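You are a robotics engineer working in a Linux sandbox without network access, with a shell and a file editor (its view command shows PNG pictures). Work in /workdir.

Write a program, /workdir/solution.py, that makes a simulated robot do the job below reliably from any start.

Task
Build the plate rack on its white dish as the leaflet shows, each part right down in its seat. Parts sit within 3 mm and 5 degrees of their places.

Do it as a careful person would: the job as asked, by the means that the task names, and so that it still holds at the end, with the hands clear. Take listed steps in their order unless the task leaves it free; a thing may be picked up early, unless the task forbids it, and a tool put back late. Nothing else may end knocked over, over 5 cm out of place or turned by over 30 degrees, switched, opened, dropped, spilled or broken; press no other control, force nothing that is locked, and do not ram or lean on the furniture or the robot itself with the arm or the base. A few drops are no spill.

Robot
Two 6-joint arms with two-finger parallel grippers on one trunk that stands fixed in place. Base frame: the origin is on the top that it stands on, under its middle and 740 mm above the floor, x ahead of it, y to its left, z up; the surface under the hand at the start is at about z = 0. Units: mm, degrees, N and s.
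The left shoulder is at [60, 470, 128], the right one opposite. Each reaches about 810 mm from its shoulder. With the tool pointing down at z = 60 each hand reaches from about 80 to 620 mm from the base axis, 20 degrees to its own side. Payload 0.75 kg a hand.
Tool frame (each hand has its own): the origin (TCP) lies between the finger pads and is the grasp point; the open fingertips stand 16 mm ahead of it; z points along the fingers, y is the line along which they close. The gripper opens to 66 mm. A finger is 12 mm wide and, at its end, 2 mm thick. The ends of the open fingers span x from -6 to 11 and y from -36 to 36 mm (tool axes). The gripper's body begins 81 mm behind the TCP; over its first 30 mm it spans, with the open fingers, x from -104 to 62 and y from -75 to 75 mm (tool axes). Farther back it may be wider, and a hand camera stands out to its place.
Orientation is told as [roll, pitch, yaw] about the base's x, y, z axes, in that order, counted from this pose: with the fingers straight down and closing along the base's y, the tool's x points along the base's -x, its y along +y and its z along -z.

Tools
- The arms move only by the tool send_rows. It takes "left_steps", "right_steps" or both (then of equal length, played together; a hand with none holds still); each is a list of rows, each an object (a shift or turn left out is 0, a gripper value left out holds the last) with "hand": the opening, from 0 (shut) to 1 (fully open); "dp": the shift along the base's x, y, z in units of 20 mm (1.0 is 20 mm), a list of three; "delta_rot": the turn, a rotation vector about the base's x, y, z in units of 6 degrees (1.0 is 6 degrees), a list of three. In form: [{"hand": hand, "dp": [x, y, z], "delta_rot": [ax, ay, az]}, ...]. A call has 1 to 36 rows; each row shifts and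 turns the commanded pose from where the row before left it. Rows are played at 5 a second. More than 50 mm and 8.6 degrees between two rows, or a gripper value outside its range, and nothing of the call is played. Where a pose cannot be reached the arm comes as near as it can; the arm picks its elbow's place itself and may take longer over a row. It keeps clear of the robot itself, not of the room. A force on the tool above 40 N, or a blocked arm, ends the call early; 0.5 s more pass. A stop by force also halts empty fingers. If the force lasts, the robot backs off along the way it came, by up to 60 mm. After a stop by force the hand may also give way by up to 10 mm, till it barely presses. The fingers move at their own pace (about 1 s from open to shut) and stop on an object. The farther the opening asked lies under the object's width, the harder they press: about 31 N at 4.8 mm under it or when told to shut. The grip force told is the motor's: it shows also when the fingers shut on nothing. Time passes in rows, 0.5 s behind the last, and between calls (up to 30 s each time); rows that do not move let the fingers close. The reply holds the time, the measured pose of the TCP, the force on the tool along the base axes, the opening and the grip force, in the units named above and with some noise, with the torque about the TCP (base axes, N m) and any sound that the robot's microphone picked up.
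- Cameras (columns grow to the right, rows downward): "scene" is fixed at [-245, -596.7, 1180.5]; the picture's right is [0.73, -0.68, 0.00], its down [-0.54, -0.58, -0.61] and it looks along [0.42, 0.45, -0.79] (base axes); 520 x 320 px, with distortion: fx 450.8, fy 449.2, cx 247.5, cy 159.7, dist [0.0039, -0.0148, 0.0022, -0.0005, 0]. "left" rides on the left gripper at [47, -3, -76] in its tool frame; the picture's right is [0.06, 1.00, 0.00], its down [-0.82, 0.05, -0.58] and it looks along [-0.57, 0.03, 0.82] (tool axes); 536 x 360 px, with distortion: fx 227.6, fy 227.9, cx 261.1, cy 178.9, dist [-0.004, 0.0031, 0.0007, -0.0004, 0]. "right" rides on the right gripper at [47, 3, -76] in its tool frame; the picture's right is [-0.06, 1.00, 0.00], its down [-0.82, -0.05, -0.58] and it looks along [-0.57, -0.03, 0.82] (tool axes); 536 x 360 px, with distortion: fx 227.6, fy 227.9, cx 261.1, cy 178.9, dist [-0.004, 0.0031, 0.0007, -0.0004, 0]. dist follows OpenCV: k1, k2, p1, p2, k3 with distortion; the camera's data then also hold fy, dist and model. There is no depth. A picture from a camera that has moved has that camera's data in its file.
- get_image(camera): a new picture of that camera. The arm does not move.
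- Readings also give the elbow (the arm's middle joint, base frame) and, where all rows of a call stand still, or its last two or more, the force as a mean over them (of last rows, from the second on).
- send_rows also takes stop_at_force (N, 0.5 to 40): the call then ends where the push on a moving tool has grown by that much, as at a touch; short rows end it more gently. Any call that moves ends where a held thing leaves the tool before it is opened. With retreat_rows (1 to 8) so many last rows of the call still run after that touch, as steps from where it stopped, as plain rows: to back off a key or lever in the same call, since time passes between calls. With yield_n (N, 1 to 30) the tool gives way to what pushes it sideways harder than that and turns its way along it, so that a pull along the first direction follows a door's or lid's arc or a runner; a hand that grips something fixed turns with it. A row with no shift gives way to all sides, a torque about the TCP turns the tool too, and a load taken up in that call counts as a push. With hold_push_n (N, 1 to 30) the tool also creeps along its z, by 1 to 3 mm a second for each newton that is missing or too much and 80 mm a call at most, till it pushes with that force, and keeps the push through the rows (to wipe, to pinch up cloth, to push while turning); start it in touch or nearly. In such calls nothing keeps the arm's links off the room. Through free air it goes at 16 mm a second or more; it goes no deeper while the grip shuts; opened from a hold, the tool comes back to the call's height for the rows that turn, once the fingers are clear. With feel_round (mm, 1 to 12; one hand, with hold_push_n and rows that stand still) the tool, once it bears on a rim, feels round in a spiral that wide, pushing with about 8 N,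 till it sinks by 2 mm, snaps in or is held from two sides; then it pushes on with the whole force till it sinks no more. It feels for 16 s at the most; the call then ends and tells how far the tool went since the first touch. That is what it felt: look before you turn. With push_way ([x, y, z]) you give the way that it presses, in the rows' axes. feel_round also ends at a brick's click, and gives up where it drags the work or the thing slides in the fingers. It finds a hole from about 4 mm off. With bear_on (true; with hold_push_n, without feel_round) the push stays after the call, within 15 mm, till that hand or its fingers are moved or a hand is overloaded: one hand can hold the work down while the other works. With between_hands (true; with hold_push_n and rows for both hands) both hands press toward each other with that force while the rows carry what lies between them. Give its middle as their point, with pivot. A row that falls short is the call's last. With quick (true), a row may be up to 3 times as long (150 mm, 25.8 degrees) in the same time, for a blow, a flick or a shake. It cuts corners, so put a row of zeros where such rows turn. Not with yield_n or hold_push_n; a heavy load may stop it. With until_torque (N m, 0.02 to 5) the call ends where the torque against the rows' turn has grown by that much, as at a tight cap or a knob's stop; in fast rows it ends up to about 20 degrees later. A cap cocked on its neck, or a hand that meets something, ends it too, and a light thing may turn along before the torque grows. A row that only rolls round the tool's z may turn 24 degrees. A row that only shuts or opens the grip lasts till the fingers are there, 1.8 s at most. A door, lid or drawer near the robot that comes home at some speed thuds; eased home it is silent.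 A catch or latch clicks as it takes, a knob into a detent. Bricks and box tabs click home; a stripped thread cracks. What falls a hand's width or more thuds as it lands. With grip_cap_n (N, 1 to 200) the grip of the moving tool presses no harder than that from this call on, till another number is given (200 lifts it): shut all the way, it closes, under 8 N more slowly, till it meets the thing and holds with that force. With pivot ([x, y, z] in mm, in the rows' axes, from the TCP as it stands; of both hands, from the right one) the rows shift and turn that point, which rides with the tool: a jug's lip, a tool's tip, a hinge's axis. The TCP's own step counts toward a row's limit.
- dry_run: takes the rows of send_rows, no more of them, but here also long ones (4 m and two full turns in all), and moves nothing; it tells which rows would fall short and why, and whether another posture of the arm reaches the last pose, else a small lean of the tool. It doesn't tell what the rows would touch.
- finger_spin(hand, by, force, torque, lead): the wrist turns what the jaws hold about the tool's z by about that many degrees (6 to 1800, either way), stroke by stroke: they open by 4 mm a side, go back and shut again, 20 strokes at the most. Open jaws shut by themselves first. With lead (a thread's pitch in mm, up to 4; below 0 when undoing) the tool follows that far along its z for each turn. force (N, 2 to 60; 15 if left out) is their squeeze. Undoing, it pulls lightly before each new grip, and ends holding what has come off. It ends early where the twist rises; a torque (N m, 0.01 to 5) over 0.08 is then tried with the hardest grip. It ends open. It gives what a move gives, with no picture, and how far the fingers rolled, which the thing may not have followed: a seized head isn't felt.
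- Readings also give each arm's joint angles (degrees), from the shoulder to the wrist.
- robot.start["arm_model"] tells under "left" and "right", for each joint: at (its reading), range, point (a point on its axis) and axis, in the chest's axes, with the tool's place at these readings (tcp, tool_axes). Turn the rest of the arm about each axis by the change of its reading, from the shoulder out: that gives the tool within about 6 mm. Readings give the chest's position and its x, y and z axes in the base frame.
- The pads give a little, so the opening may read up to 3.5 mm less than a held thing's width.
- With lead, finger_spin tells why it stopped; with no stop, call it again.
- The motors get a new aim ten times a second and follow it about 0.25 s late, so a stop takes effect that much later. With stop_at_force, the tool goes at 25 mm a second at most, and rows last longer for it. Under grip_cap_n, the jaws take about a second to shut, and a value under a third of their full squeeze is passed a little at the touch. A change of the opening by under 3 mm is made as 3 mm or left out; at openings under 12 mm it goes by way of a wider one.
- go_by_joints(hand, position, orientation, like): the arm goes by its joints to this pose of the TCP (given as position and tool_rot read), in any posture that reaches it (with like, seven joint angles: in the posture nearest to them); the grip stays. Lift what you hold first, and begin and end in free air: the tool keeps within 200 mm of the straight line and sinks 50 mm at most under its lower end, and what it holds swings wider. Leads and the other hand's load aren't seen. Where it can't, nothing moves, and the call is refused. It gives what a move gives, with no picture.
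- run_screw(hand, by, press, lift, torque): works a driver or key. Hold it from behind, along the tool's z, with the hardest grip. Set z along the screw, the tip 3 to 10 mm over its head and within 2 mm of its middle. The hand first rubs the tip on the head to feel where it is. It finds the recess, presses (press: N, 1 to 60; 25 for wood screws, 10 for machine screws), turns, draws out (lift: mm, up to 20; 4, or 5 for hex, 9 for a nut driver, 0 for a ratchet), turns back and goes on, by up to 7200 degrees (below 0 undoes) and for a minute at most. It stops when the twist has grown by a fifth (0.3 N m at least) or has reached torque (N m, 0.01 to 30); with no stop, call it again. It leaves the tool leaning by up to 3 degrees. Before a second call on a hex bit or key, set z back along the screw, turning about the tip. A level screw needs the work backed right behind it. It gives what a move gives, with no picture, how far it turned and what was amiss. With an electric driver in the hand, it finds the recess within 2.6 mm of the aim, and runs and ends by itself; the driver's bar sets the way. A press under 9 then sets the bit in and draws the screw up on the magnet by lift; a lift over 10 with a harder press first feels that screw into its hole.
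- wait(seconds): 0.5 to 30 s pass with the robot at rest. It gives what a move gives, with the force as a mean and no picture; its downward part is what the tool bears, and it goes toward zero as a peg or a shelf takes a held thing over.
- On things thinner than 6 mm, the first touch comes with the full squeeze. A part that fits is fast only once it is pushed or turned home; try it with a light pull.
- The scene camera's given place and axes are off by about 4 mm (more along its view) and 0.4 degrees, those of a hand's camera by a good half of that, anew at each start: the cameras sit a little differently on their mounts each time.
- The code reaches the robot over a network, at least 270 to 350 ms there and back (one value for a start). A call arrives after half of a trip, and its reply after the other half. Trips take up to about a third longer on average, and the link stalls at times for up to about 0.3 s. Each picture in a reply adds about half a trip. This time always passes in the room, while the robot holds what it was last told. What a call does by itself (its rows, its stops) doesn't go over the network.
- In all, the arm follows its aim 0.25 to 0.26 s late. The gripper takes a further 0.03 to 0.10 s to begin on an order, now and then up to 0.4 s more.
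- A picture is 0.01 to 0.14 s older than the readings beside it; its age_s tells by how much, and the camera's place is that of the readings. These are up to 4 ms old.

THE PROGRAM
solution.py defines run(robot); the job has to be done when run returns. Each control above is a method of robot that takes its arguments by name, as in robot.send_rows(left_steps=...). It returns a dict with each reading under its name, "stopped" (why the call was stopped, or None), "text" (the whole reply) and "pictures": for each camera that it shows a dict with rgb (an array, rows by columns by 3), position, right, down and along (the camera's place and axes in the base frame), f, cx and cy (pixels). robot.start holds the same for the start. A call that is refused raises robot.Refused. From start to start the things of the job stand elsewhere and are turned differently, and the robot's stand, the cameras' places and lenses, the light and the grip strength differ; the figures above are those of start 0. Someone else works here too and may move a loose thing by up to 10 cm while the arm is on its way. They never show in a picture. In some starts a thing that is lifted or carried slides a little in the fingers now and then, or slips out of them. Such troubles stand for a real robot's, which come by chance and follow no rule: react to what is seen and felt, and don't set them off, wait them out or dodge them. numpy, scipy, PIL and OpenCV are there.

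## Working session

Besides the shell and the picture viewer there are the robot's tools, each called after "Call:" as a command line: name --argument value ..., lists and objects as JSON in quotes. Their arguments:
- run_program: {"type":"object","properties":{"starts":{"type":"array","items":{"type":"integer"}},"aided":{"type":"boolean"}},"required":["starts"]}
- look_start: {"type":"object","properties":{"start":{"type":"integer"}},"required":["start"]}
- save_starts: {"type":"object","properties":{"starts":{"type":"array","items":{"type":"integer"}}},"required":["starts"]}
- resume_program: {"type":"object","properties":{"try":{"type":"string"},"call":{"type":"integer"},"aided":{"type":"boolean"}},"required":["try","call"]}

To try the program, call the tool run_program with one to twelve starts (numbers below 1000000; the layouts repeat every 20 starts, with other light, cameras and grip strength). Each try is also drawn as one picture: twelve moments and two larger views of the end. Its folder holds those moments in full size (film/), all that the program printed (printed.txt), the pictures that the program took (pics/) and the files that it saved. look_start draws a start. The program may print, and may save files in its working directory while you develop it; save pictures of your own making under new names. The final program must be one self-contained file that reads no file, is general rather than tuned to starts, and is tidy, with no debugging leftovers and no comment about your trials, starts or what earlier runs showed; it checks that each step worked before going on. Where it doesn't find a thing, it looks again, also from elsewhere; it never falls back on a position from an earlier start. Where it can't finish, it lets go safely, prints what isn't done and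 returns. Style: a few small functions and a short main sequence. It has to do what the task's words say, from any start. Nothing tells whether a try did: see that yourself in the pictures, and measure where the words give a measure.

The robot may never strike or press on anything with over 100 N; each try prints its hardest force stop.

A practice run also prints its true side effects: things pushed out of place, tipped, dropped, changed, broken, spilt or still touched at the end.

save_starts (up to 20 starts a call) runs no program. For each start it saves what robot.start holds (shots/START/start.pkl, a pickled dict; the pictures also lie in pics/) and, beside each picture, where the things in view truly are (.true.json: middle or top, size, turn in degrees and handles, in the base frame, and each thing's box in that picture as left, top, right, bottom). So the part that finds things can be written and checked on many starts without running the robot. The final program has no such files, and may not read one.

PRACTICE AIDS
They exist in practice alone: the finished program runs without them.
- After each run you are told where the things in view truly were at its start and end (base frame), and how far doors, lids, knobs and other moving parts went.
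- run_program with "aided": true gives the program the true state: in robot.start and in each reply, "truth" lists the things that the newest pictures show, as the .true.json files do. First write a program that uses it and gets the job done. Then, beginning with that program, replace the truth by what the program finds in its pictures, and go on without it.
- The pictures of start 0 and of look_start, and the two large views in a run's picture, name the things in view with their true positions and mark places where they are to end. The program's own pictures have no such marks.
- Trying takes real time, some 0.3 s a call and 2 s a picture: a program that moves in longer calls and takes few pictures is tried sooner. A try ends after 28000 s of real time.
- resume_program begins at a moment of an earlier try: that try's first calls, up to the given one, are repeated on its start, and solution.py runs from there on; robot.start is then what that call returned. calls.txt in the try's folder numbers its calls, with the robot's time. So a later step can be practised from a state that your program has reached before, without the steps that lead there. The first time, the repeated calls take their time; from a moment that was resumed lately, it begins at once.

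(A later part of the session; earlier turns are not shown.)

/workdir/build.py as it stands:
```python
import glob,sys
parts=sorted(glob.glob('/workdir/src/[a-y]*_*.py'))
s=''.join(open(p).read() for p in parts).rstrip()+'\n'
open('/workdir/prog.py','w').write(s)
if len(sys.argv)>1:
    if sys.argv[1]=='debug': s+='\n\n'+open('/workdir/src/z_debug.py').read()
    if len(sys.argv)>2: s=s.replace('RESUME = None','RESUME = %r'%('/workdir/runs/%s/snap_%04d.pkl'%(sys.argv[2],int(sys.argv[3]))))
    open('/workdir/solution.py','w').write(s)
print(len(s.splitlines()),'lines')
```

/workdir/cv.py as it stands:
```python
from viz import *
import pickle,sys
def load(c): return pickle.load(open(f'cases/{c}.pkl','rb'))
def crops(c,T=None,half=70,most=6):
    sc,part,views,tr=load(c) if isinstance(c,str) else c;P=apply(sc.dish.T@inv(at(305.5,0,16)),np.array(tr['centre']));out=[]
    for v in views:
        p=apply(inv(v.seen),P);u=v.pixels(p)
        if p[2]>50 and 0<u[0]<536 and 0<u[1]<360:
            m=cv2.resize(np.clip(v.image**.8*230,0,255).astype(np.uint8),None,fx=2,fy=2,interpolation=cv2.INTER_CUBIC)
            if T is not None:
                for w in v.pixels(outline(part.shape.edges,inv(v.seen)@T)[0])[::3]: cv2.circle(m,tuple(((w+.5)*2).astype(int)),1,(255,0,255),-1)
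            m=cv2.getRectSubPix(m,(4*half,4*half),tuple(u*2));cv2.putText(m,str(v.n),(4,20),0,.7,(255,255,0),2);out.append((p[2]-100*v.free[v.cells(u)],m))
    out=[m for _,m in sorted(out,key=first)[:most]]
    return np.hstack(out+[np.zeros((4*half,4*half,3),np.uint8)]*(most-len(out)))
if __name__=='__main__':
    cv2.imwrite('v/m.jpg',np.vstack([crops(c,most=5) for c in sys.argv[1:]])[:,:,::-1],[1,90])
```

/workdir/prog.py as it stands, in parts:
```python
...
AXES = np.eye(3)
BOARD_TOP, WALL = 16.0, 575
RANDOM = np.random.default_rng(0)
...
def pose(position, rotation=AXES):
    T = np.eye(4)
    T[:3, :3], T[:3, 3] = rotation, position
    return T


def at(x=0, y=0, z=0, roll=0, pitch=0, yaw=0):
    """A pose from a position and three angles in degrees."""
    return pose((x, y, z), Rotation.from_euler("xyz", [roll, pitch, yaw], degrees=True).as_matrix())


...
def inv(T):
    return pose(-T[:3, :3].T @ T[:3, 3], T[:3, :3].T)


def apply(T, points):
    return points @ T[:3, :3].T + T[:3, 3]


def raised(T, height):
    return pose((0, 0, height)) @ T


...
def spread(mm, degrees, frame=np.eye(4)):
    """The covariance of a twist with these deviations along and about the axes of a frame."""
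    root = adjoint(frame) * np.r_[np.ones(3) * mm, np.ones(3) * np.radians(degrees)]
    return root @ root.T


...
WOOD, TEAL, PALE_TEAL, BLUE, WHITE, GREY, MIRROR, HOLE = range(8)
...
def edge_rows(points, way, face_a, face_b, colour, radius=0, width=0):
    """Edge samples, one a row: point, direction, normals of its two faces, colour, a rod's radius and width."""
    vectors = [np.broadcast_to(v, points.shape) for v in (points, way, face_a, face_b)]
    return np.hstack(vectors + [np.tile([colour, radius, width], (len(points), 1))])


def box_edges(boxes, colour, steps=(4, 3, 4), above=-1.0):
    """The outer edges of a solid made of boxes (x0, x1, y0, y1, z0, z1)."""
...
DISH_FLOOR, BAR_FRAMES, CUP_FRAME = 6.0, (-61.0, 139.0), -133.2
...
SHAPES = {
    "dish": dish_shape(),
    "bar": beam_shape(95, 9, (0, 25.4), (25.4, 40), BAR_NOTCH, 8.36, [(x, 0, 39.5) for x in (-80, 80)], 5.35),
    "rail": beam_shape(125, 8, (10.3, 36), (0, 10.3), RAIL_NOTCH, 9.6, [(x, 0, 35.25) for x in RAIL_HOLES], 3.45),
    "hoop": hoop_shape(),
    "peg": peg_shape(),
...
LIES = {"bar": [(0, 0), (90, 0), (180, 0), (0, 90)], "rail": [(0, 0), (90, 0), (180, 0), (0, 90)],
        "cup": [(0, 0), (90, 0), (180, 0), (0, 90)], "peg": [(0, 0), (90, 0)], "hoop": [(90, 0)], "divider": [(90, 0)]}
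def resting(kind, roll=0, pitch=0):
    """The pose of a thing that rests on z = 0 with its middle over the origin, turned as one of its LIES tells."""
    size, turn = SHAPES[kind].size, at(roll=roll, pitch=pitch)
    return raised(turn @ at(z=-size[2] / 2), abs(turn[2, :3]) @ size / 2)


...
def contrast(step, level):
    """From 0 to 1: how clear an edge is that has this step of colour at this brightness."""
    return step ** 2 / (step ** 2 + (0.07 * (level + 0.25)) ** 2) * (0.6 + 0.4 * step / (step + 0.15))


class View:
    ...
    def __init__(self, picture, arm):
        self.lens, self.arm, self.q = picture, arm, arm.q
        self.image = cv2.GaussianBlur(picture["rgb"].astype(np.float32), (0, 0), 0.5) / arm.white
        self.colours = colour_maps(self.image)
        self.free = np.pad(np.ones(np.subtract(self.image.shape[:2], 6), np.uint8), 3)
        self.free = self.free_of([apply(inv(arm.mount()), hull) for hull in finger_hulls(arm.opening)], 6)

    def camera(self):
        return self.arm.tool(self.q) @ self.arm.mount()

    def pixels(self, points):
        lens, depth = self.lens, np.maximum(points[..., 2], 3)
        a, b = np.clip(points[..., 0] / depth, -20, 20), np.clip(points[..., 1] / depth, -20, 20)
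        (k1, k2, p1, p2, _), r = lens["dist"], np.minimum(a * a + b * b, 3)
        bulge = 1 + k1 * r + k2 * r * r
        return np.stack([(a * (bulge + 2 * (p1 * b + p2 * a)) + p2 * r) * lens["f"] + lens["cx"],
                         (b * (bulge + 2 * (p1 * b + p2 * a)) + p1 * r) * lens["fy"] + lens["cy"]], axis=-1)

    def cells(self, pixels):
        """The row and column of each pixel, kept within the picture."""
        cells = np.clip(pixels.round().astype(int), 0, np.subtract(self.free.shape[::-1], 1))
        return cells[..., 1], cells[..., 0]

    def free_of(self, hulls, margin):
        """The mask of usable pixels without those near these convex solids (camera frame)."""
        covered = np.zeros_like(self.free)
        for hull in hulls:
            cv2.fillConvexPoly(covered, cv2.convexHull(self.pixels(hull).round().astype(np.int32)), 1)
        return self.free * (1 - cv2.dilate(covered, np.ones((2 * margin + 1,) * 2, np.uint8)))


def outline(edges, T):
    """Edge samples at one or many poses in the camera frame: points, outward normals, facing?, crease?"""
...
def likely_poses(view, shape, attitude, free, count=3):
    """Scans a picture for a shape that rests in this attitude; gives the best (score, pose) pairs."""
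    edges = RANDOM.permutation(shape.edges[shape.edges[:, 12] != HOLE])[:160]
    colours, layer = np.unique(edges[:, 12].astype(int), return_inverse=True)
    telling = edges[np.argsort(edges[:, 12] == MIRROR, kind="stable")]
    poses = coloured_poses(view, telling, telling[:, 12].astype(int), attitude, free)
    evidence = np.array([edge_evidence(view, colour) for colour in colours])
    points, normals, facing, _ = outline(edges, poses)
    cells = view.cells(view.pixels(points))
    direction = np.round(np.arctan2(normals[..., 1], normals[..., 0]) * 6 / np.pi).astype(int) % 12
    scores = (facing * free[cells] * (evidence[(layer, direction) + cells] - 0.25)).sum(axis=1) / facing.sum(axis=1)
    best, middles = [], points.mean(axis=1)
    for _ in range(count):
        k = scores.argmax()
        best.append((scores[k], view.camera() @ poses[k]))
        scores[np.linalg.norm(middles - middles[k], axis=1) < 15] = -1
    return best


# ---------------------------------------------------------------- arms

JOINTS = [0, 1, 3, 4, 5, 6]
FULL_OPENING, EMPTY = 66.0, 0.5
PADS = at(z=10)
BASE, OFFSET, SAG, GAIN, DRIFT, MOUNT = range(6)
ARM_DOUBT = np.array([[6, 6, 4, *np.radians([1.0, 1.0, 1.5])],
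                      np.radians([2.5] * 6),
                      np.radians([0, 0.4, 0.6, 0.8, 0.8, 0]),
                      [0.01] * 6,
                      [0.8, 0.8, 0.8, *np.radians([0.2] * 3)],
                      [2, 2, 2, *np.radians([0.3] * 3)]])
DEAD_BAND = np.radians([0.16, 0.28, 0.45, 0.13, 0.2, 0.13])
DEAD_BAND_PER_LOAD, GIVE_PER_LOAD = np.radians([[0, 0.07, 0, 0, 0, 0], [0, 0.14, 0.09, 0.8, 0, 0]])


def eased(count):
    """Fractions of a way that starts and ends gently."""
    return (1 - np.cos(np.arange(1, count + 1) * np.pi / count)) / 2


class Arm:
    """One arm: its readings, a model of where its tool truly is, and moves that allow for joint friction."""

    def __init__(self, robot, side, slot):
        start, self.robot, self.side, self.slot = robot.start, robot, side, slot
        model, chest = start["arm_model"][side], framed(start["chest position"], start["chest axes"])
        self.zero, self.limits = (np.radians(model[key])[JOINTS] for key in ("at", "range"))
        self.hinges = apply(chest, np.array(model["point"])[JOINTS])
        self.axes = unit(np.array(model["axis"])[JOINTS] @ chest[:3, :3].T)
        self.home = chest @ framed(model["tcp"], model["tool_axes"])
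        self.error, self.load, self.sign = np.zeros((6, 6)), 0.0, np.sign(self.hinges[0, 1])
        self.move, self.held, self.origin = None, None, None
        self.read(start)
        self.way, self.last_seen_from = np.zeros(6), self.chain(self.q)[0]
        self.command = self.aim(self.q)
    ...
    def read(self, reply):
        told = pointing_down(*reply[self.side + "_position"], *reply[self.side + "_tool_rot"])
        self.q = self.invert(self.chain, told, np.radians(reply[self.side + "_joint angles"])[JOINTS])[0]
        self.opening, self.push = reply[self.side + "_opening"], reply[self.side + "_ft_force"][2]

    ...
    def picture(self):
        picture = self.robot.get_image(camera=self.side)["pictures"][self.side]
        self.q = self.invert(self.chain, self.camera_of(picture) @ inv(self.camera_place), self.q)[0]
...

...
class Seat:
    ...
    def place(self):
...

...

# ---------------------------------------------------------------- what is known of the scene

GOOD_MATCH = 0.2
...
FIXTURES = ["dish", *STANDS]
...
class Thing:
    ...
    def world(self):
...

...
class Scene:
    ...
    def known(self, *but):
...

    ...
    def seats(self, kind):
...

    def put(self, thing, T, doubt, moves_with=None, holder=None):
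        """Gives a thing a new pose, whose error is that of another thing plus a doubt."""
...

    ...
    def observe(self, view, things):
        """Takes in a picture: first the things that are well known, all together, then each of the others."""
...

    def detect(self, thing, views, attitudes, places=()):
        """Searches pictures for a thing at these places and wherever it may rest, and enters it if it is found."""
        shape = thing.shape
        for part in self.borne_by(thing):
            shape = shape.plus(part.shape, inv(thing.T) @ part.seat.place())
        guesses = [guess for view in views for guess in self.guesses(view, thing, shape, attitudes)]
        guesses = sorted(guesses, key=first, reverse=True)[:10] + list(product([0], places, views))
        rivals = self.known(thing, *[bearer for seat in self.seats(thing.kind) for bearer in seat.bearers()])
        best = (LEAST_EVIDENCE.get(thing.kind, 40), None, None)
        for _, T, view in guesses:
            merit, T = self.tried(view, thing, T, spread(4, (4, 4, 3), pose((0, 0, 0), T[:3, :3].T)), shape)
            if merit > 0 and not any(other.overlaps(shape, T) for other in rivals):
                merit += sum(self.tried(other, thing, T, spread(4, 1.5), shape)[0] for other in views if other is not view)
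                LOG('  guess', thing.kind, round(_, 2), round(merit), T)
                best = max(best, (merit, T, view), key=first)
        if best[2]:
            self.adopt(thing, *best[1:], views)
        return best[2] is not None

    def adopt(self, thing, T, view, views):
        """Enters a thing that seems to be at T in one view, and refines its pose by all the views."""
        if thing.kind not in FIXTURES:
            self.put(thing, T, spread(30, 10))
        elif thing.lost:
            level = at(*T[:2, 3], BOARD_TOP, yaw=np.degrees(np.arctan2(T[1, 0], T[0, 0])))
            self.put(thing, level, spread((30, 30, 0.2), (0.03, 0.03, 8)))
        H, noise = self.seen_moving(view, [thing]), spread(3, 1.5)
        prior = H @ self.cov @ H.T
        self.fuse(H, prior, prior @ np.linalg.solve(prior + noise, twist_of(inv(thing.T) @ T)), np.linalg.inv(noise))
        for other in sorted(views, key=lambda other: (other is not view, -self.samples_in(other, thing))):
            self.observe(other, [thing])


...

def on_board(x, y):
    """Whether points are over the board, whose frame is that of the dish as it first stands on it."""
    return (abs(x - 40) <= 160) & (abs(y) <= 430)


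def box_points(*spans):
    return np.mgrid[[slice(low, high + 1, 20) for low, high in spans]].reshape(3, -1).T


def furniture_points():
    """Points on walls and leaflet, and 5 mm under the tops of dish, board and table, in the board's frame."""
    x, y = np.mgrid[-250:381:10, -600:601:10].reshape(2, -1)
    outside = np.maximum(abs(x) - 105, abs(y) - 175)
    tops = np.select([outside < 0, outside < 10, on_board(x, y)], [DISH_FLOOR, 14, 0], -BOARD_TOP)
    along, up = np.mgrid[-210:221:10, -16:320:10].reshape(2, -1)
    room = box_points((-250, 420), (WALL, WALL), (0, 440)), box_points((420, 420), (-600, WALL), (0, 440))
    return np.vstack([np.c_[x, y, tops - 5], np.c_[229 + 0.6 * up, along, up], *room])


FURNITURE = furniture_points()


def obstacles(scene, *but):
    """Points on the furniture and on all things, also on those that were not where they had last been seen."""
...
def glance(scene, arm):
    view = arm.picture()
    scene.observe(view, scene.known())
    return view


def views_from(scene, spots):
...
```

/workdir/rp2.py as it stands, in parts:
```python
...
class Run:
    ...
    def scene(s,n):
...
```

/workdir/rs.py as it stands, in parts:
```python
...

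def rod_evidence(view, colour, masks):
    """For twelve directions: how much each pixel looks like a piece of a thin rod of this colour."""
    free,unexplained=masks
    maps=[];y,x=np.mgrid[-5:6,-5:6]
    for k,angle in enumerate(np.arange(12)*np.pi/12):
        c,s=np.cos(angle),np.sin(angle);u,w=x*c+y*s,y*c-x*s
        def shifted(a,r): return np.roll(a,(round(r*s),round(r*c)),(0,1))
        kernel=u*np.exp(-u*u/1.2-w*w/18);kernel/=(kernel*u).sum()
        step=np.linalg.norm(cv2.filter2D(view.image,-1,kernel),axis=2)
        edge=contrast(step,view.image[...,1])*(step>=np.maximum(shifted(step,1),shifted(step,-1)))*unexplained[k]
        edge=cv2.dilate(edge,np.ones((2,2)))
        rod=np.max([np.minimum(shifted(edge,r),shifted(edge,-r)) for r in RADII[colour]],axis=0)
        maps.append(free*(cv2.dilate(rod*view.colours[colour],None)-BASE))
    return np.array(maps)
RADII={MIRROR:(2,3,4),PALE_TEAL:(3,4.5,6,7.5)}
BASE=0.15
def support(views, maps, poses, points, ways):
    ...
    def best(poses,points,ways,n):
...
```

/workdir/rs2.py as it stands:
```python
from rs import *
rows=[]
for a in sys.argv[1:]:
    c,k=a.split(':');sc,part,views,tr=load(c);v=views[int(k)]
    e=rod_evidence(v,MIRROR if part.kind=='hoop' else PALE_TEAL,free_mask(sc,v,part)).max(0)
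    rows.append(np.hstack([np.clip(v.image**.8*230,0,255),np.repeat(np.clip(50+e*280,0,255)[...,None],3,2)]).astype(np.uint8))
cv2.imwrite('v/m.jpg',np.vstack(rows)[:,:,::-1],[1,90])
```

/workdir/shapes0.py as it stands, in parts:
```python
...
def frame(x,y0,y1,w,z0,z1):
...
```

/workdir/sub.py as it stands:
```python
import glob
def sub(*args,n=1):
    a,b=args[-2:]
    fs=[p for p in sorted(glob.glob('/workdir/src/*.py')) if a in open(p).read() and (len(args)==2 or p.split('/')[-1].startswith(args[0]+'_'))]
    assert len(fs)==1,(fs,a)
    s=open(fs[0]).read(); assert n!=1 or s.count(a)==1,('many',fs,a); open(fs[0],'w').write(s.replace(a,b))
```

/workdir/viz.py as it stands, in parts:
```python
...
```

View /workdir/v/m.jpg

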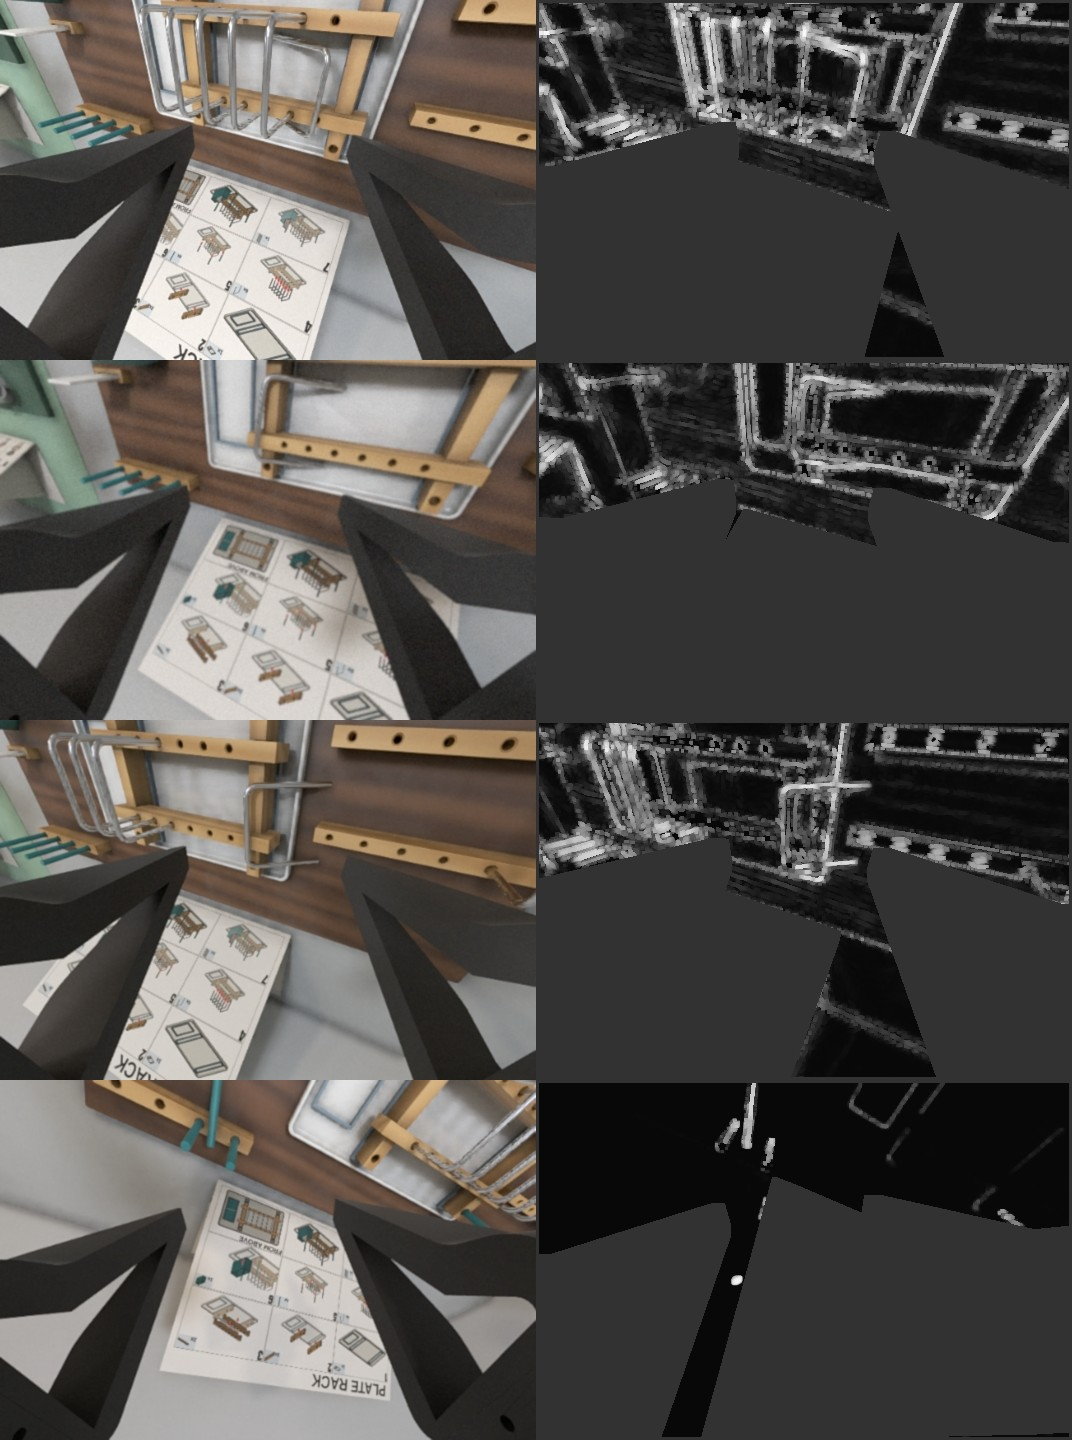

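```bash
cd /workdir && export OMP_NUM_THREADS=1; python - <<'E'
s=open('rs.py').read()
a=s.index('def rod_evidence');b=s.index('RADII={')
s=s[:a]+'''def rod_evidence(view, colour, masks):
    """For twelve directions: how much each pixel looks like a piece of a thin rod of this colour."""
    free,unexplained=masks
    maps=[];y,x=np.mgrid[-5:6,-5:6];ways=[(np.cos(a),np.sin(a)) for a in np.arange(12)*np.pi/12]
    kernels=[(x*c+y*s)*np.exp(-(x*c+y*s)**2/1.2-(y*c-x*s)**2/18) for c,s in ways]
    steps=np.array([np.linalg.norm(cv2.filter2D(view.image,-1,2*k/abs(k).sum()/1.9),axis=2) for k in kernels])
    for (c,s),step,new in zip(ways,steps,unexplained):
        def shifted(a,r): return np.roll(a,(round(r*s),round(r*c)),(0,1))
        edge=contrast(step,view.image[...,1])*(step>=np.max([shifted(step,1),shifted(step,-1),0.8*steps.max(0)],axis=0))*new
        edge=cv2.dilate(edge,np.ones((2,2)))
        rod=np.max([np.minimum(shifted(edge,r),shifted(edge,-r)) for r in RADII[colour]],axis=0)
        maps.append(free*(cv2.dilate(rod*view.colours[colour],None)-BASE))
    return np.array(maps)
'''+s[b:]
s=s.replace('BASE=0.15','BASE=0.1')
open('rs.py','w').write(s)
E
python rs2.py 024_start80_343:0 023_start49_228:0 023_start60_268:0 023_start79_469:1; (python rs.py 024_start80_343 023_start49_228 023_start56_233 023_start60_268 023_start62_226 023_start72_391 > v/o0.txt 2>&1 & python rs.py 023_start49_641 023_start56_750 023_start62_645 023_start79_469 023_start46_362 > v/o1.txt 2>&1; wait); grep -hv times v/o0.txt v/o1.txt
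```

```text
024_start80_343 [326.0, 76.0, 52.0] 88.0 56
  1.30 [329.  77.  50.] 54.0 [15. -0.  9.  1.  3.  8.  0. 10.]
  1.01 [283.  46.  79.] 56.0 [-1. -0.  2.  2. -1.  6. -0. -1.]
  0.94 [288.  98.  15.] 41.0 [ 4. -0.  2. -4. -2.  3. -0. -1.]
  0.89 [288.  87.   7.] 123.0 [11. -0. 15. -0. -2.  3. -0. -0.]
023_start49_228 [330.0, -29.0, 52.0] -91.0 58
  0.94 [333. -28.  49.] 55.0 [ 6. -0.  3.  9.  9. -0. -1.  4.]
  0.93 [287.   1.  83.] 59.0 [-1. -0.  2. -3. -0. -0. -1. -0.]
  0.90 [290. -44.  15.] 31.0 [-2. -3. -0. -7. -0. -5.  0. -6.]
  0.88 [287.   5.  78.] 130.0 [-2. -0.  3. -6. -0. -0. -0.  1.]
023_start56_233 [363.0, 23.0, 73.0] -180.0 57
  0.42 [378. -44.  21.] 56.0 [-0. -0.  0. -4.  8.  2. -0. -0.]
  0.38 [368. -48.  44.] 130.0 [-2. -0. -2. -4.  4. -9. -0. -0.]
  0.34 [385. -38.  14.] 55.0 [-1. -0. -0. -2.  7.  2. -0. -0.]
  0.34 [376. -53.  13.] 39.0 [-0. -0. -0. -4.  8. -8. -0. -0.]
023_start60_268 [335.0, 173.0, 49.0] -88.0 51
  0.83 [289. 196.  48.] 108.0 [-1. -0. -2. -5.]
  0.82 [297. 150.   7.] 83.0 [-2. -0. -0. -6.]
  0.80 [295. 155.  18.] 77.0 [-4. -0. -3. -5.]
  0.77 [297. 147.  -2.] 92.0 [-2. -0. -2. -8.]
023_start62_226 [307.0, -24.0, 116.0] -93.0 25
  0.48 [312. -76. 102.] 78.0 [ 13.  -1. -15.   1.]
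  0.45 [306. -67. 116.] 79.0 [13. -0. -9.  2.]
  0.39 [284.  69.  50.] 6.0 [-7. -0. -8. -3.]
  0.39 [288.  69.   8.] 5.0 [-4. -0. -5.  1.]
023_start72_391 [256.0, 467.0, 12.0] 121.0 93
  1.69 [255. 469.  10.] 93.0 [18. -0. 15.  9. 12. -0. -0.  9.]
  1.42 [257. 464.  19.] 94.0 [12. -0. 18.  6. 10. -0. -0.  7.]
  1.27 [249. 460.  13.] 85.0 [  9.  -0.   3.   4. -10.  -0.  -0.  -1.]
  1.22 [258. 471.  -2.] 96.0 [-1. -0. 11.  3.  9. -0. -0. -6.]
023_start49_641 [397.0, -137.0, 33.0] -148.0 84
  0.79 [ 398. -138.   34.] 94.0 [-0. 10. 23. 23.]
  0.71 [ 397. -128.   31.] 98.0 [-0.  0. -6.  4.]
  -9.00 [ 398. -135.   35.] 97.0 [-0. 11. 23. 24.]
  -9.00 [ 398. -135.   35.] 97.0 [-0. 11. 23. 24.]
023_start56_750 [450.0, -339.0, 53.0] 179.0 90
  1.21 [ 451. -345.   50.] 101.0 [-0. 11. 16. 12.]
  -9.00 [ 450. -344.   52.] 101.0 [-0. 27. 24. 13.]
  -9.00 [ 450. -344.   52.] 101.0 [-0. 27. 18. 13.]
  -9.00 [ 450. -344.   52.] 101.0 [-0. 27. 25. 12.]
023_start62_645 [455.0, -340.0, 53.0] -177.0 90
  1.26 [ 453. -312.   49.] 152.0 [-0.  1.  1.  0.]
  1.22 [ 452. -324.   51.] 128.0 [-0.  7.  5.  3.]
  1.22 [ 454. -307.   36.] 151.0 [-0. -1.  3. -1.]
  1.19 [ 453. -327.   31.] 170.0 [-0.  0.  0.  2.]
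023_start79_469 [417.0, -277.0, 42.0] -95.0 66
  0.98 [ 427. -277.   37.] 52.0 [-0.  0. -0.  9.]
  0.96 [ 421. -279.   46.] 130.0 [-0.  9. -0.  8.]
  0.91 [ 418. -279.   35.] 121.0 [-0.  8. -0. 25.]
  -9.00 [ 418. -279.   38.] 60.0 [-0. 13. -0. 22.]
023_start46_362 [450.0, -466.0, 15.0] 138.0 100
  1.37 [ 448. -462.   11.] 117.0 [-0. 13. 11. 10.]
  1.35 [ 448. -465.   21.] 103.0 [-0. 16.  8. 12.]
  1.29 [ 449. -473.   10.] 80.0 [-0. 17. 10. 13.]
  -9.00 [ 449. -466.   15.] 110.0 [-0. 16.  9. 12.]
```

View /workdir/v/m.jpg

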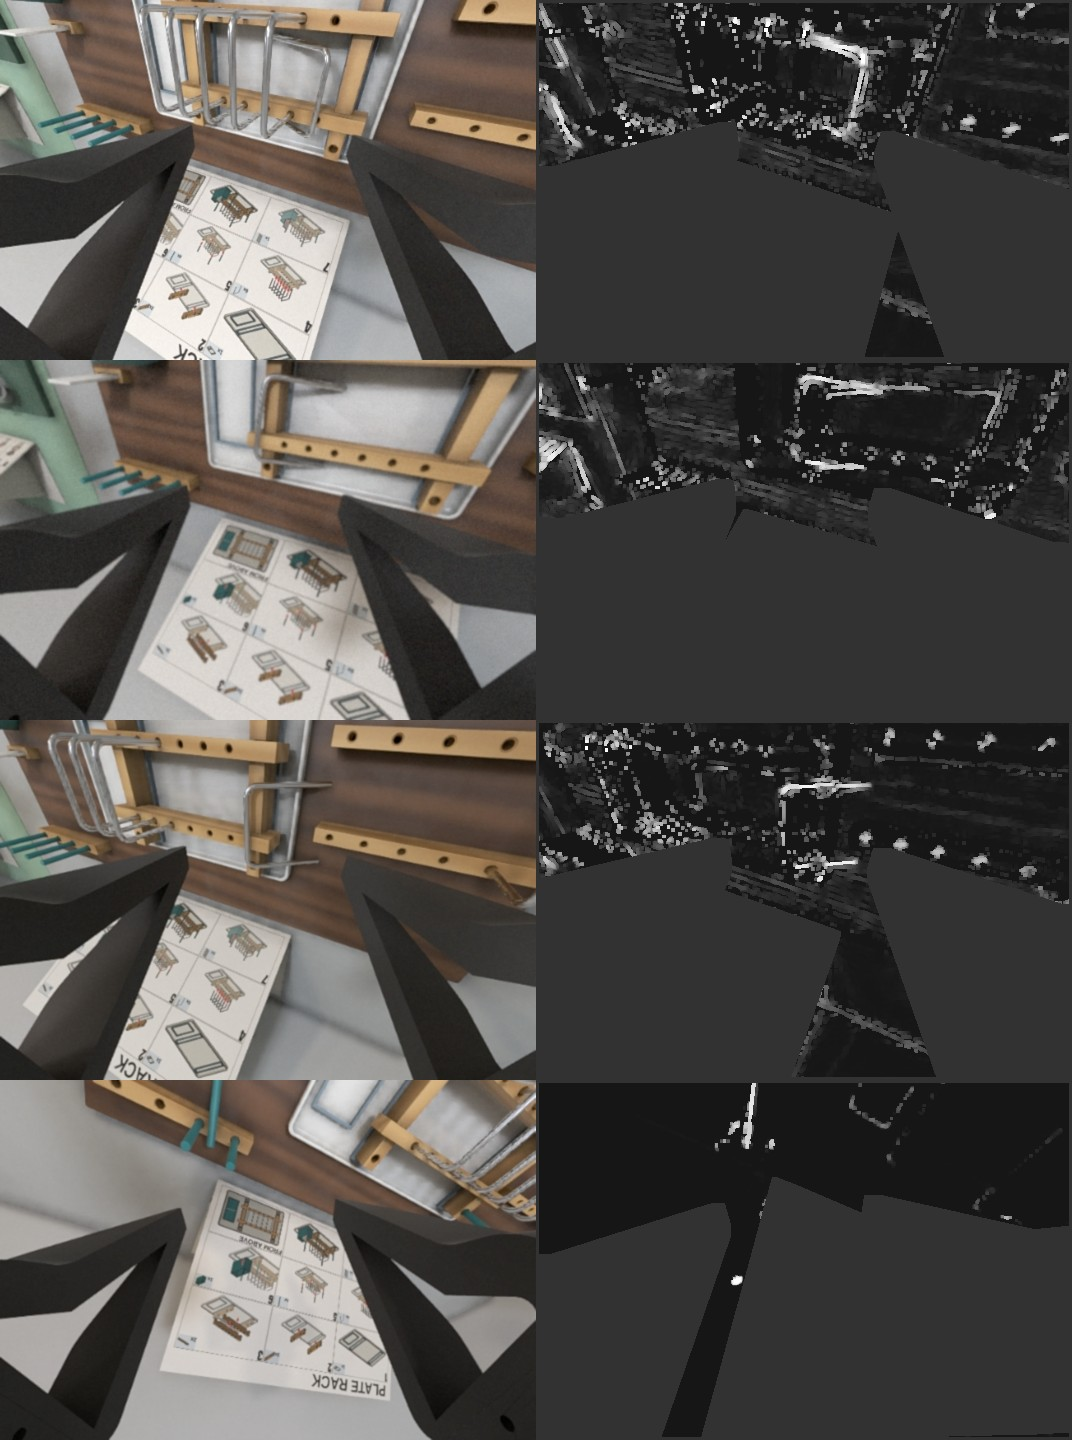

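```bash
cd /workdir && export OMP_NUM_THREADS=1; cat > e14.py <<'E'
from sub import sub
# ---- vision
sub('''        self.lens, self.arm, self.q = picture, arm, arm.q
''','''        self.lens, self.arm, self.q = picture, arm, arm.q
        self.taken_from = self.camera()
''')
sub('''        best.append((scores[k], view.camera() @ poses[k]))
        scores[np.linalg.norm(middles - middles[k], axis=1) < 15] = -1
    return best

''','''        best.append((scores[k], view.camera() @ poses[k]))
        scores[np.linalg.norm(middles - middles[k], axis=1) < 15] = -1
    return best


# ---------------------------------------------------------------- rods that lie anyhow

def slant_of(vectors):
    """Which of twelve slants in a picture is the nearest to each vector."""
    return np.round(np.arctan2(vectors[..., 1], vectors[..., 0]) * 12 / np.pi).astype(int) % 12


def unexplained(view, placed):
    """For each slant of the normal: the pixels that are not near such an edge of these (edges, pose) pairs."""
    marks = np.zeros((12, *view.free.shape), np.uint8)
    for edges, T in placed:
        points, normals, facing, _ = outline(edges, inv(view.taken_from) @ T)
        for aside in (-1, 0, 1):
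            marks[((slant_of(normals[facing]) + aside) % 12, *view.cells(view.pixels(points[facing])))] = 1
    return [1 - cv2.dilate(layer, np.ones((7, 7))) for layer in marks]


def rod_evidence(view, colour, radius, masks):
    """For each slant of the normal: how much each pixel lies between two edges of a rod of this colour."""
    maps, (y, x), ways = [], np.mgrid[-5:6, -5:6], [(np.cos(a), np.sin(a)) for a in np.arange(12) * np.pi / 12]
    kernels = [(x * c + y * s) * np.exp(-(x * c + y * s) ** 2 / 1.2 - (y * c - x * s) ** 2 / 18) for c, s in ways]
    steps = np.array([np.linalg.norm(cv2.filter2D(view.image, -1, k / abs(k).sum()), axis=2) for k in kernels])
    for (c, s), step, mask in zip(ways, steps, masks):
        def both_sides(image, far):
            return [np.roll(image, (round(k * s), round(k * c)), (0, 1)) for k in (far, -far)]

        peak = step >= np.max(both_sides(step, 1) + [0.8 * steps.max(axis=0)], axis=0)
        edge = cv2.dilate(contrast(step, view.image[..., 1]) * peak * mask, np.ones((2, 2)))
        rod = np.max([np.minimum(*both_sides(edge, radius * scale)) for scale in (0.7, 1, 1.4)], axis=0)
        maps.append(cv2.dilate(rod * view.colours[colour], None) - 0.1)
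    return np.array(maps)


def rod_support(sights, poses, rods):
    """For each pose: how well these samples of rods lie on the evidence of all (view, evidence) pairs."""
    total, (points, ways) = 0, np.float32([rods[:, :3], rods[:, 3:6]])
    for view, evidence in sights:
        T = np.swapaxes(inv(view.taken_from) @ poses, 1, 2).astype(np.float32)
        p, w = points @ T[:, :3, :3] + T[:, 3:, :3], ways @ T[:, :3, :3]
        slants = (slant_of(w[..., :2] * p[..., 2:] - p[..., :2] * w[..., 2:]) + 6) % 12
        total = total + evidence[(slants, *view.cells(view.pixels(p)))].mean(axis=1)
    return total


def best_apart(points, scores, cell, count):
    """The indices of the best points, at most one from each cube of this size."""
    order = np.argsort(-scores)[:100000]
    return order[np.sort(np.unique((points[order] / cell).round(), axis=0, return_index=True)[1])[:count]]


def many_poses(positions, turns):
    poses = np.tile(np.eye(4), (len(turns), 1, 1))
    poses[:, :3, 3], poses[:, :3, :3] = positions, Rotation.from_rotvec(turns).as_matrix()
    return poses


def likely_rods(sights, spots):
    """Poses whose z axes run along a piece of rod that the views agree on, at some of these spots."""
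    votes = sum(evidence.max(axis=0)[view.cells(view.pixels(apply(inv(view.taken_from), spots)))]
                for view, evidence in sights)
    spots = np.repeat(spots[best_apart(spots, votes, 5, 2500)], 100, axis=0)
    poses = many_poses(spots, Rotation.random(len(spots), RANDOM).as_rotvec())
    piece = edge_rows(np.arange(-32, 33, 8)[:, None] * AXES[2], AXES[2], 0, 0, 0)
    return poses[best_apart(spots, rod_support(sights, poses, piece), 15, 150)]


def rod_poses(sights, rods, spots, floor):
    """The best (score, pose) pairs for a thing made of these rods that lies or leans anyhow above the floor."""
    def scored(poses):
        points = np.swapaxes(poses[:, :3] @ np.c_[rods[:, :3], np.ones(len(rods))].T, 1, 2)
        sunk = np.maximum(floor(points) - points[..., 2], 0).max(axis=1)
        return points.mean(axis=1), rod_support(sights, poses, rods) - 0.02 * len(sights) * sunk

    anchors = np.array([inv(pose(rod[:3], Rotation.align_vectors(rod[3:6], AXES[2])[0].as_matrix())) for rod in rods])
    spins = many_poses(0, RANDOM.uniform(0, 7, (150000, 1)) * AXES[2])
    poses = RANDOM.choice(likely_rods(sights, spots), len(spins)) @ spins @ RANDOM.choice(anchors, len(spins))
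    poses, middle = poses[best_apart(*scored(poses), 8, 200)], pose(rods[:, :3].mean(axis=0))
    for mm in (4, 3, 2, 1.5, 1):
        twists = RANDOM.normal(0, mm, (2, 60, 3)) * (np.arange(60) > 0)[:, None]
        tries = poses[:, None] @ middle @ many_poses(twists[0], twists[1] / 50) @ inv(middle)
        poses = tries[np.arange(len(poses)), scored(np.vstack(tries))[1].reshape(-1, 60).argmax(axis=1)]
    middles, scores = scored(poses)
    return [(scores[k], poses[k]) for k in best_apart(middles, scores, 15, 6)]

''')
# ---- scene
sub('''    def detect(self, thing, views, attitudes, places=()):''','''    def leaning_guesses(self, views, thing):
        """Where the pictures together seem to show a thing of rods, in any attitude, near its last place."""
        rods = thing.shape.edges[thing.shape.edges[:, 13] > 0]
        rods = rods[np.unique(rods[:, :3], axis=0, return_index=True)[1][::2]]
        placed = [(other.shape.edges, other.world()) for other in self.known(thing)]
        placed += [(BOARD_EDGES, self.board), (RIM_EDGES, self.dish.T)]
        sights = []
        for view in views:
            leaflet = apply(inv(view.taken_from) @ self.board, LEAFLET)
            free = view.free_of([leaflet[leaflet[:, 2] > 20]] if leaflet[:, 2].max() > 20 else [], 2)
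            sights.append((view, free * rod_evidence(view, int(rods[:, 12].max()), rods[0, 13], unexplained(view, placed))))
        spots = np.mgrid[-180:180:3, -180:180:3, 3:170:3].reshape(3, -1).T + thing.T[:3, 3] * (1, 1, 0)
        found = rod_poses(sights, rods, spots, lambda p: BOARD_TOP * on_board(*apply(inv(self.board), p).T[:2]).T)
        return [(score, T, max(sights, key=lambda sight: rod_support([sight], T[None], rods))[0]) for score, T in found]

    def detect(self, thing, views, attitudes, places=()):''')
sub('''        guesses = sorted(guesses, key=first, reverse=True)[:10] + list(product([0], places, views))
''','''        guesses = sorted(guesses, key=first, reverse=True)[:10] + list(product([0], places, views))
        if thing.kind in ("hoop", "peg") and views:
            guesses += self.leaning_guesses(views, thing)
''')
sub('''        if thing.kind not in FIXTURES:
            self.put(thing, T, spread(30, 10))''','''        if thing.kind == "peg" and not abs(T[2, 2]) > 0.95:
            T = T @ at(yaw=np.degrees(np.arctan2(-T[2, 0], T[2, 1])))
        if thing.kind not in FIXTURES:
            self.put(thing, T, spread(30, 10))''')
sub('''def on_board(x, y):
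    """Whether points are over the board, whose frame is that of the dish as it first stands on it."""
    return (abs(x - 40) <= 160) & (abs(y) <= 430)


def box_points(*spans):
    return np.mgrid[[slice(low, high + 1, 20) for low, high in spans]].reshape(3, -1).T


def furniture_points():
    """Points on walls and leaflet, and 5 mm under the tops of dish, board and table, in the board's frame."""
    x, y = np.mgrid[-250:381:10, -600:601:10].reshape(2, -1)
    outside = np.maximum(abs(x) - 105, abs(y) - 175)
    tops = np.select([outside < 0, outside < 10, on_board(x, y)], [DISH_FLOOR, 14, 0], -BOARD_TOP)
    along, up = np.mgrid[-210:221:10, -16:320:10].reshape(2, -1)
    room = box_points((-250, 420), (WALL, WALL), (0, 440)), box_points((420, 420), (-600, WALL), (0, 440))
    return np.vstack([np.c_[x, y, tops - 5], np.c_[229 + 0.6 * up, along, up], *room])


FURNITURE = furniture_points()


''','')
sub('''# ---------------------------------------------------------------- what is known of the scene
''','''# ---------------------------------------------------------------- the furniture, in the board's frame

def on_board(x, y):
    """Whether points are over the board, whose frame is that of the dish as it first stands on it."""
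    return (abs(x - 40) <= 160) & (abs(y) <= 430)


def box_points(step, *spans):
    return np.mgrid[[slice(low, high + 1, step) for low, high in spans]].reshape(3, -1).T


def ground_points():
    """Points 5 mm under the tops of dish, board and table."""
    x, y, _ = box_points(10, (-250, 380), (-600, 600), (0, 0)).T
    outside = np.maximum(abs(x) - 105, abs(y) - 175)
    return np.c_[x, y, np.select([outside < 0, outside < 10, on_board(x, y)], [DISH_FLOOR, 14, 0], -BOARD_TOP) - 5]


BOARD_EDGES = box_edges([(-120, 200, -430, 430, -BOARD_TOP, 0)], WOOD)
RIM_EDGES = box_edges(SHAPES["dish"].boxes[-4:], WHITE)
LEAFLET = np.array([(229 + 0.6 * z, y, z) for _, y, z in box_points(10, (0, 0), (-210, 220), (-16, 320))])
FURNITURE = np.vstack([ground_points(), LEAFLET, box_points(20, (-250, 420), (WALL, WALL), (0, 440)),
                       box_points(20, (420, 420), (-600, WALL), (0, 440))])


# ---------------------------------------------------------------- what is known of the scene
''')
sub('''    view = arm.picture()
    scene.observe(view, scene.known())
    return view
''','''    view = arm.picture()
    scene.observe(view, scene.known())
    view.taken_from = view.camera()
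    return view
''')
E
python e14.py; python build.py; cat > rs3.py <<'E'
from cv import *
import prog,time,warnings;warnings.simplefilter('ignore')
rows=[]
for c in sys.argv[1:]:
    sc,part,views,tr=case=load(c);print(c,tr['centre'],tr['yaw'],tr['tilt']);t0=time.time()
    for t in sc.things: t.shape=SHAPES[t.kind]
    for v in views: v.taken_from=v.seen
    mid=lambda T:(apply(at(305.5,0,16)@inv(sc.dish.T)@T,part.shape.size*(0,0,.5)).round(),np.degrees(np.arccos(T[2,2])).round().item())
    G=[];prog.LOG=lambda *a:G.append((a[3],a[2],*mid(a[4]))) if 'guess' in a[0] else 0
    places=[s.place() for s in sc.seats(part.kind) if not s.part]
    lies=[raised(resting(part.kind,*lie),z) for lie in LIES.get(part.kind,[]) for z in (BOARD_TOP,0)]
    ok=sc.detect(part,views,lies,places)
    for g in sorted(G,key=first)[::-1][:4]: print('    ',*g)
    print('  =>',ok,*mid(part.T),part.hits,round(time.time()-t0),'s')
    rows.append(crops(case,part.T,most=5))
    if ok: pickle.dump(case,open(f'cases/{c}_found.pkl','wb'))
cv2.imwrite('v/m%d.jpg'%(part.kind=='peg'),np.vstack(rows)[:,:,::-1],[1,90])
E
(python rs3.py 024_start80_343 023_start49_228 023_start56_233 023_start60_268 023_start62_226 023_start72_391 > v/o0.txt 2>&1 & python rs3.py 023_start49_641 023_start56_750 023_start62_645 023_start79_469 023_start46_362 > v/o1.txt 2>&1; wait); cat v/o0.txt v/o1.txt
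```

```text
1726 lines
024_start80_343 [326.0, 76.0, 52.0] 88.0 56
     47 1.25 [334.  76.  50.] 54.0
     31 0.92 [328.  78.  52.] 92.0
     29 0.87 [326.  75.  63.] 88.0
     27 0.99 [331.  80.  53.] 93.0
  => True [328.  77.  49.] 53.0 5 25 s
023_start49_228 [330.0, -29.0, 52.0] -91.0 58
     36 0.92 [331. -31.  50.] 59.0
     -1 0.82 [285. -14.  63.] 99.0
     -2 0.93 [284. -13.  74.] 147.0
     -6 0 [313. -33. 105.] 2.0
  => True [331. -29.  51.] 58.0 5 22 s
023_start56_233 [363.0, 23.0, 73.0] -180.0 57
     12 0 [310. -28. 103.] 9.0
     6 0.23 [356.  17.  94.] 48.0
     4 0 [312. -14. 109.] 5.0
     -8 0 [312. 114. 103.] 2.0
  => False [ 310.  -10. -807.] 154.0 21 23 s
023_start60_268 [335.0, 173.0, 49.0] -88.0 51
     8 0 [304.  33. 111.] 9.0
     -7 0.6 [287. 194.  81.] 68.0
     -13 0.6 [287. 195.  83.] 69.0
     -18 0 [303. 303.  70.] 6.0
  => False [ 295.  194. -847.] 155.0 27 17 s
023_start62_226 [307.0, -24.0, 116.0] -93.0 25
     14 0.44 [301. -66. 123.] 81.0
     10 0.43 [310. -70. 114.] 79.0
     10 0.5 [312. -79.  98.] 78.0
     2 0.46 [304. -75. 106.] 72.0
  => False [ 306.  -24. -840.] 155.0 17 16 s
023_start72_391 [256.0, 467.0, 12.0] 121.0 93
     61 1.16 [258. 469.  16.] 89.0
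     60 1.21 [256. 468.  13.] 91.0
     54 1.08 [255. 469.  12.] 92.0
     52 1.62 [255. 471.  11.] 86.0
  => True [255. 470.  12.] 92.0 5 37 s
023_start49_641 [397.0, -137.0, 33.0] -148.0 84
     56 0.68 [ 399. -138.   33.] 83.0
     44 0.33 [ 397. -136.   26.] 87.0
     43 0.27 [ 403. -137.   18.] 92.0
     40 0.2 [ 390. -121.   -0.] 94.0
  => True [ 399. -138.   32.] 84.0 3 16 s
023_start56_750 [450.0, -339.0, 53.0] 179.0 90
     70 0.86 [ 449. -341.   56.] 88.0
     70 0.87 [ 450. -341.   55.] 91.0
     34 0.89 [ 452. -341.   45.] 85.0
     31 0.08 [ 450. -235.   71.] 1.0
  => True [ 450. -342.   55.] 90.0 3 15 s
023_start62_645 [455.0, -340.0, 53.0] -177.0 90
     34 0.11 [ 452. -232.   70.] 1.0
     28 0.77 [ 455. -325.   59.] 35.0
     19 0.94 [ 451. -317.  100.] 30.0
     19 0.11 [ 456. -229.   55.] 1.0
  => True [ 452. -237.   74.] 2.0 3 15 s
023_start79_469 [417.0, -277.0, 42.0] -95.0 66
     40 0.8 [ 418. -279.   36.] 110.0
     40 0.83 [ 418. -280.   46.] 114.0
     36 0.77 [ 419. -281.   58.] 61.0
     33 0.17 [ 429. -280.   19.] 90.0
  => True [ 418. -280.   44.] 114.0 2 14 s
023_start46_362 [450.0, -466.0, 15.0] 138.0 100
     39 0.98 [ 449. -470.   10.] 82.0
     39 0.19 [ 449. -469.    3.] 91.0
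     38 0.19 [ 451. -471.    2.] 93.0
     38 0.21 [ 448. -469.    3.] 91.0
  => True [ 449. -469.   11.] 82.0 3 15 s
```

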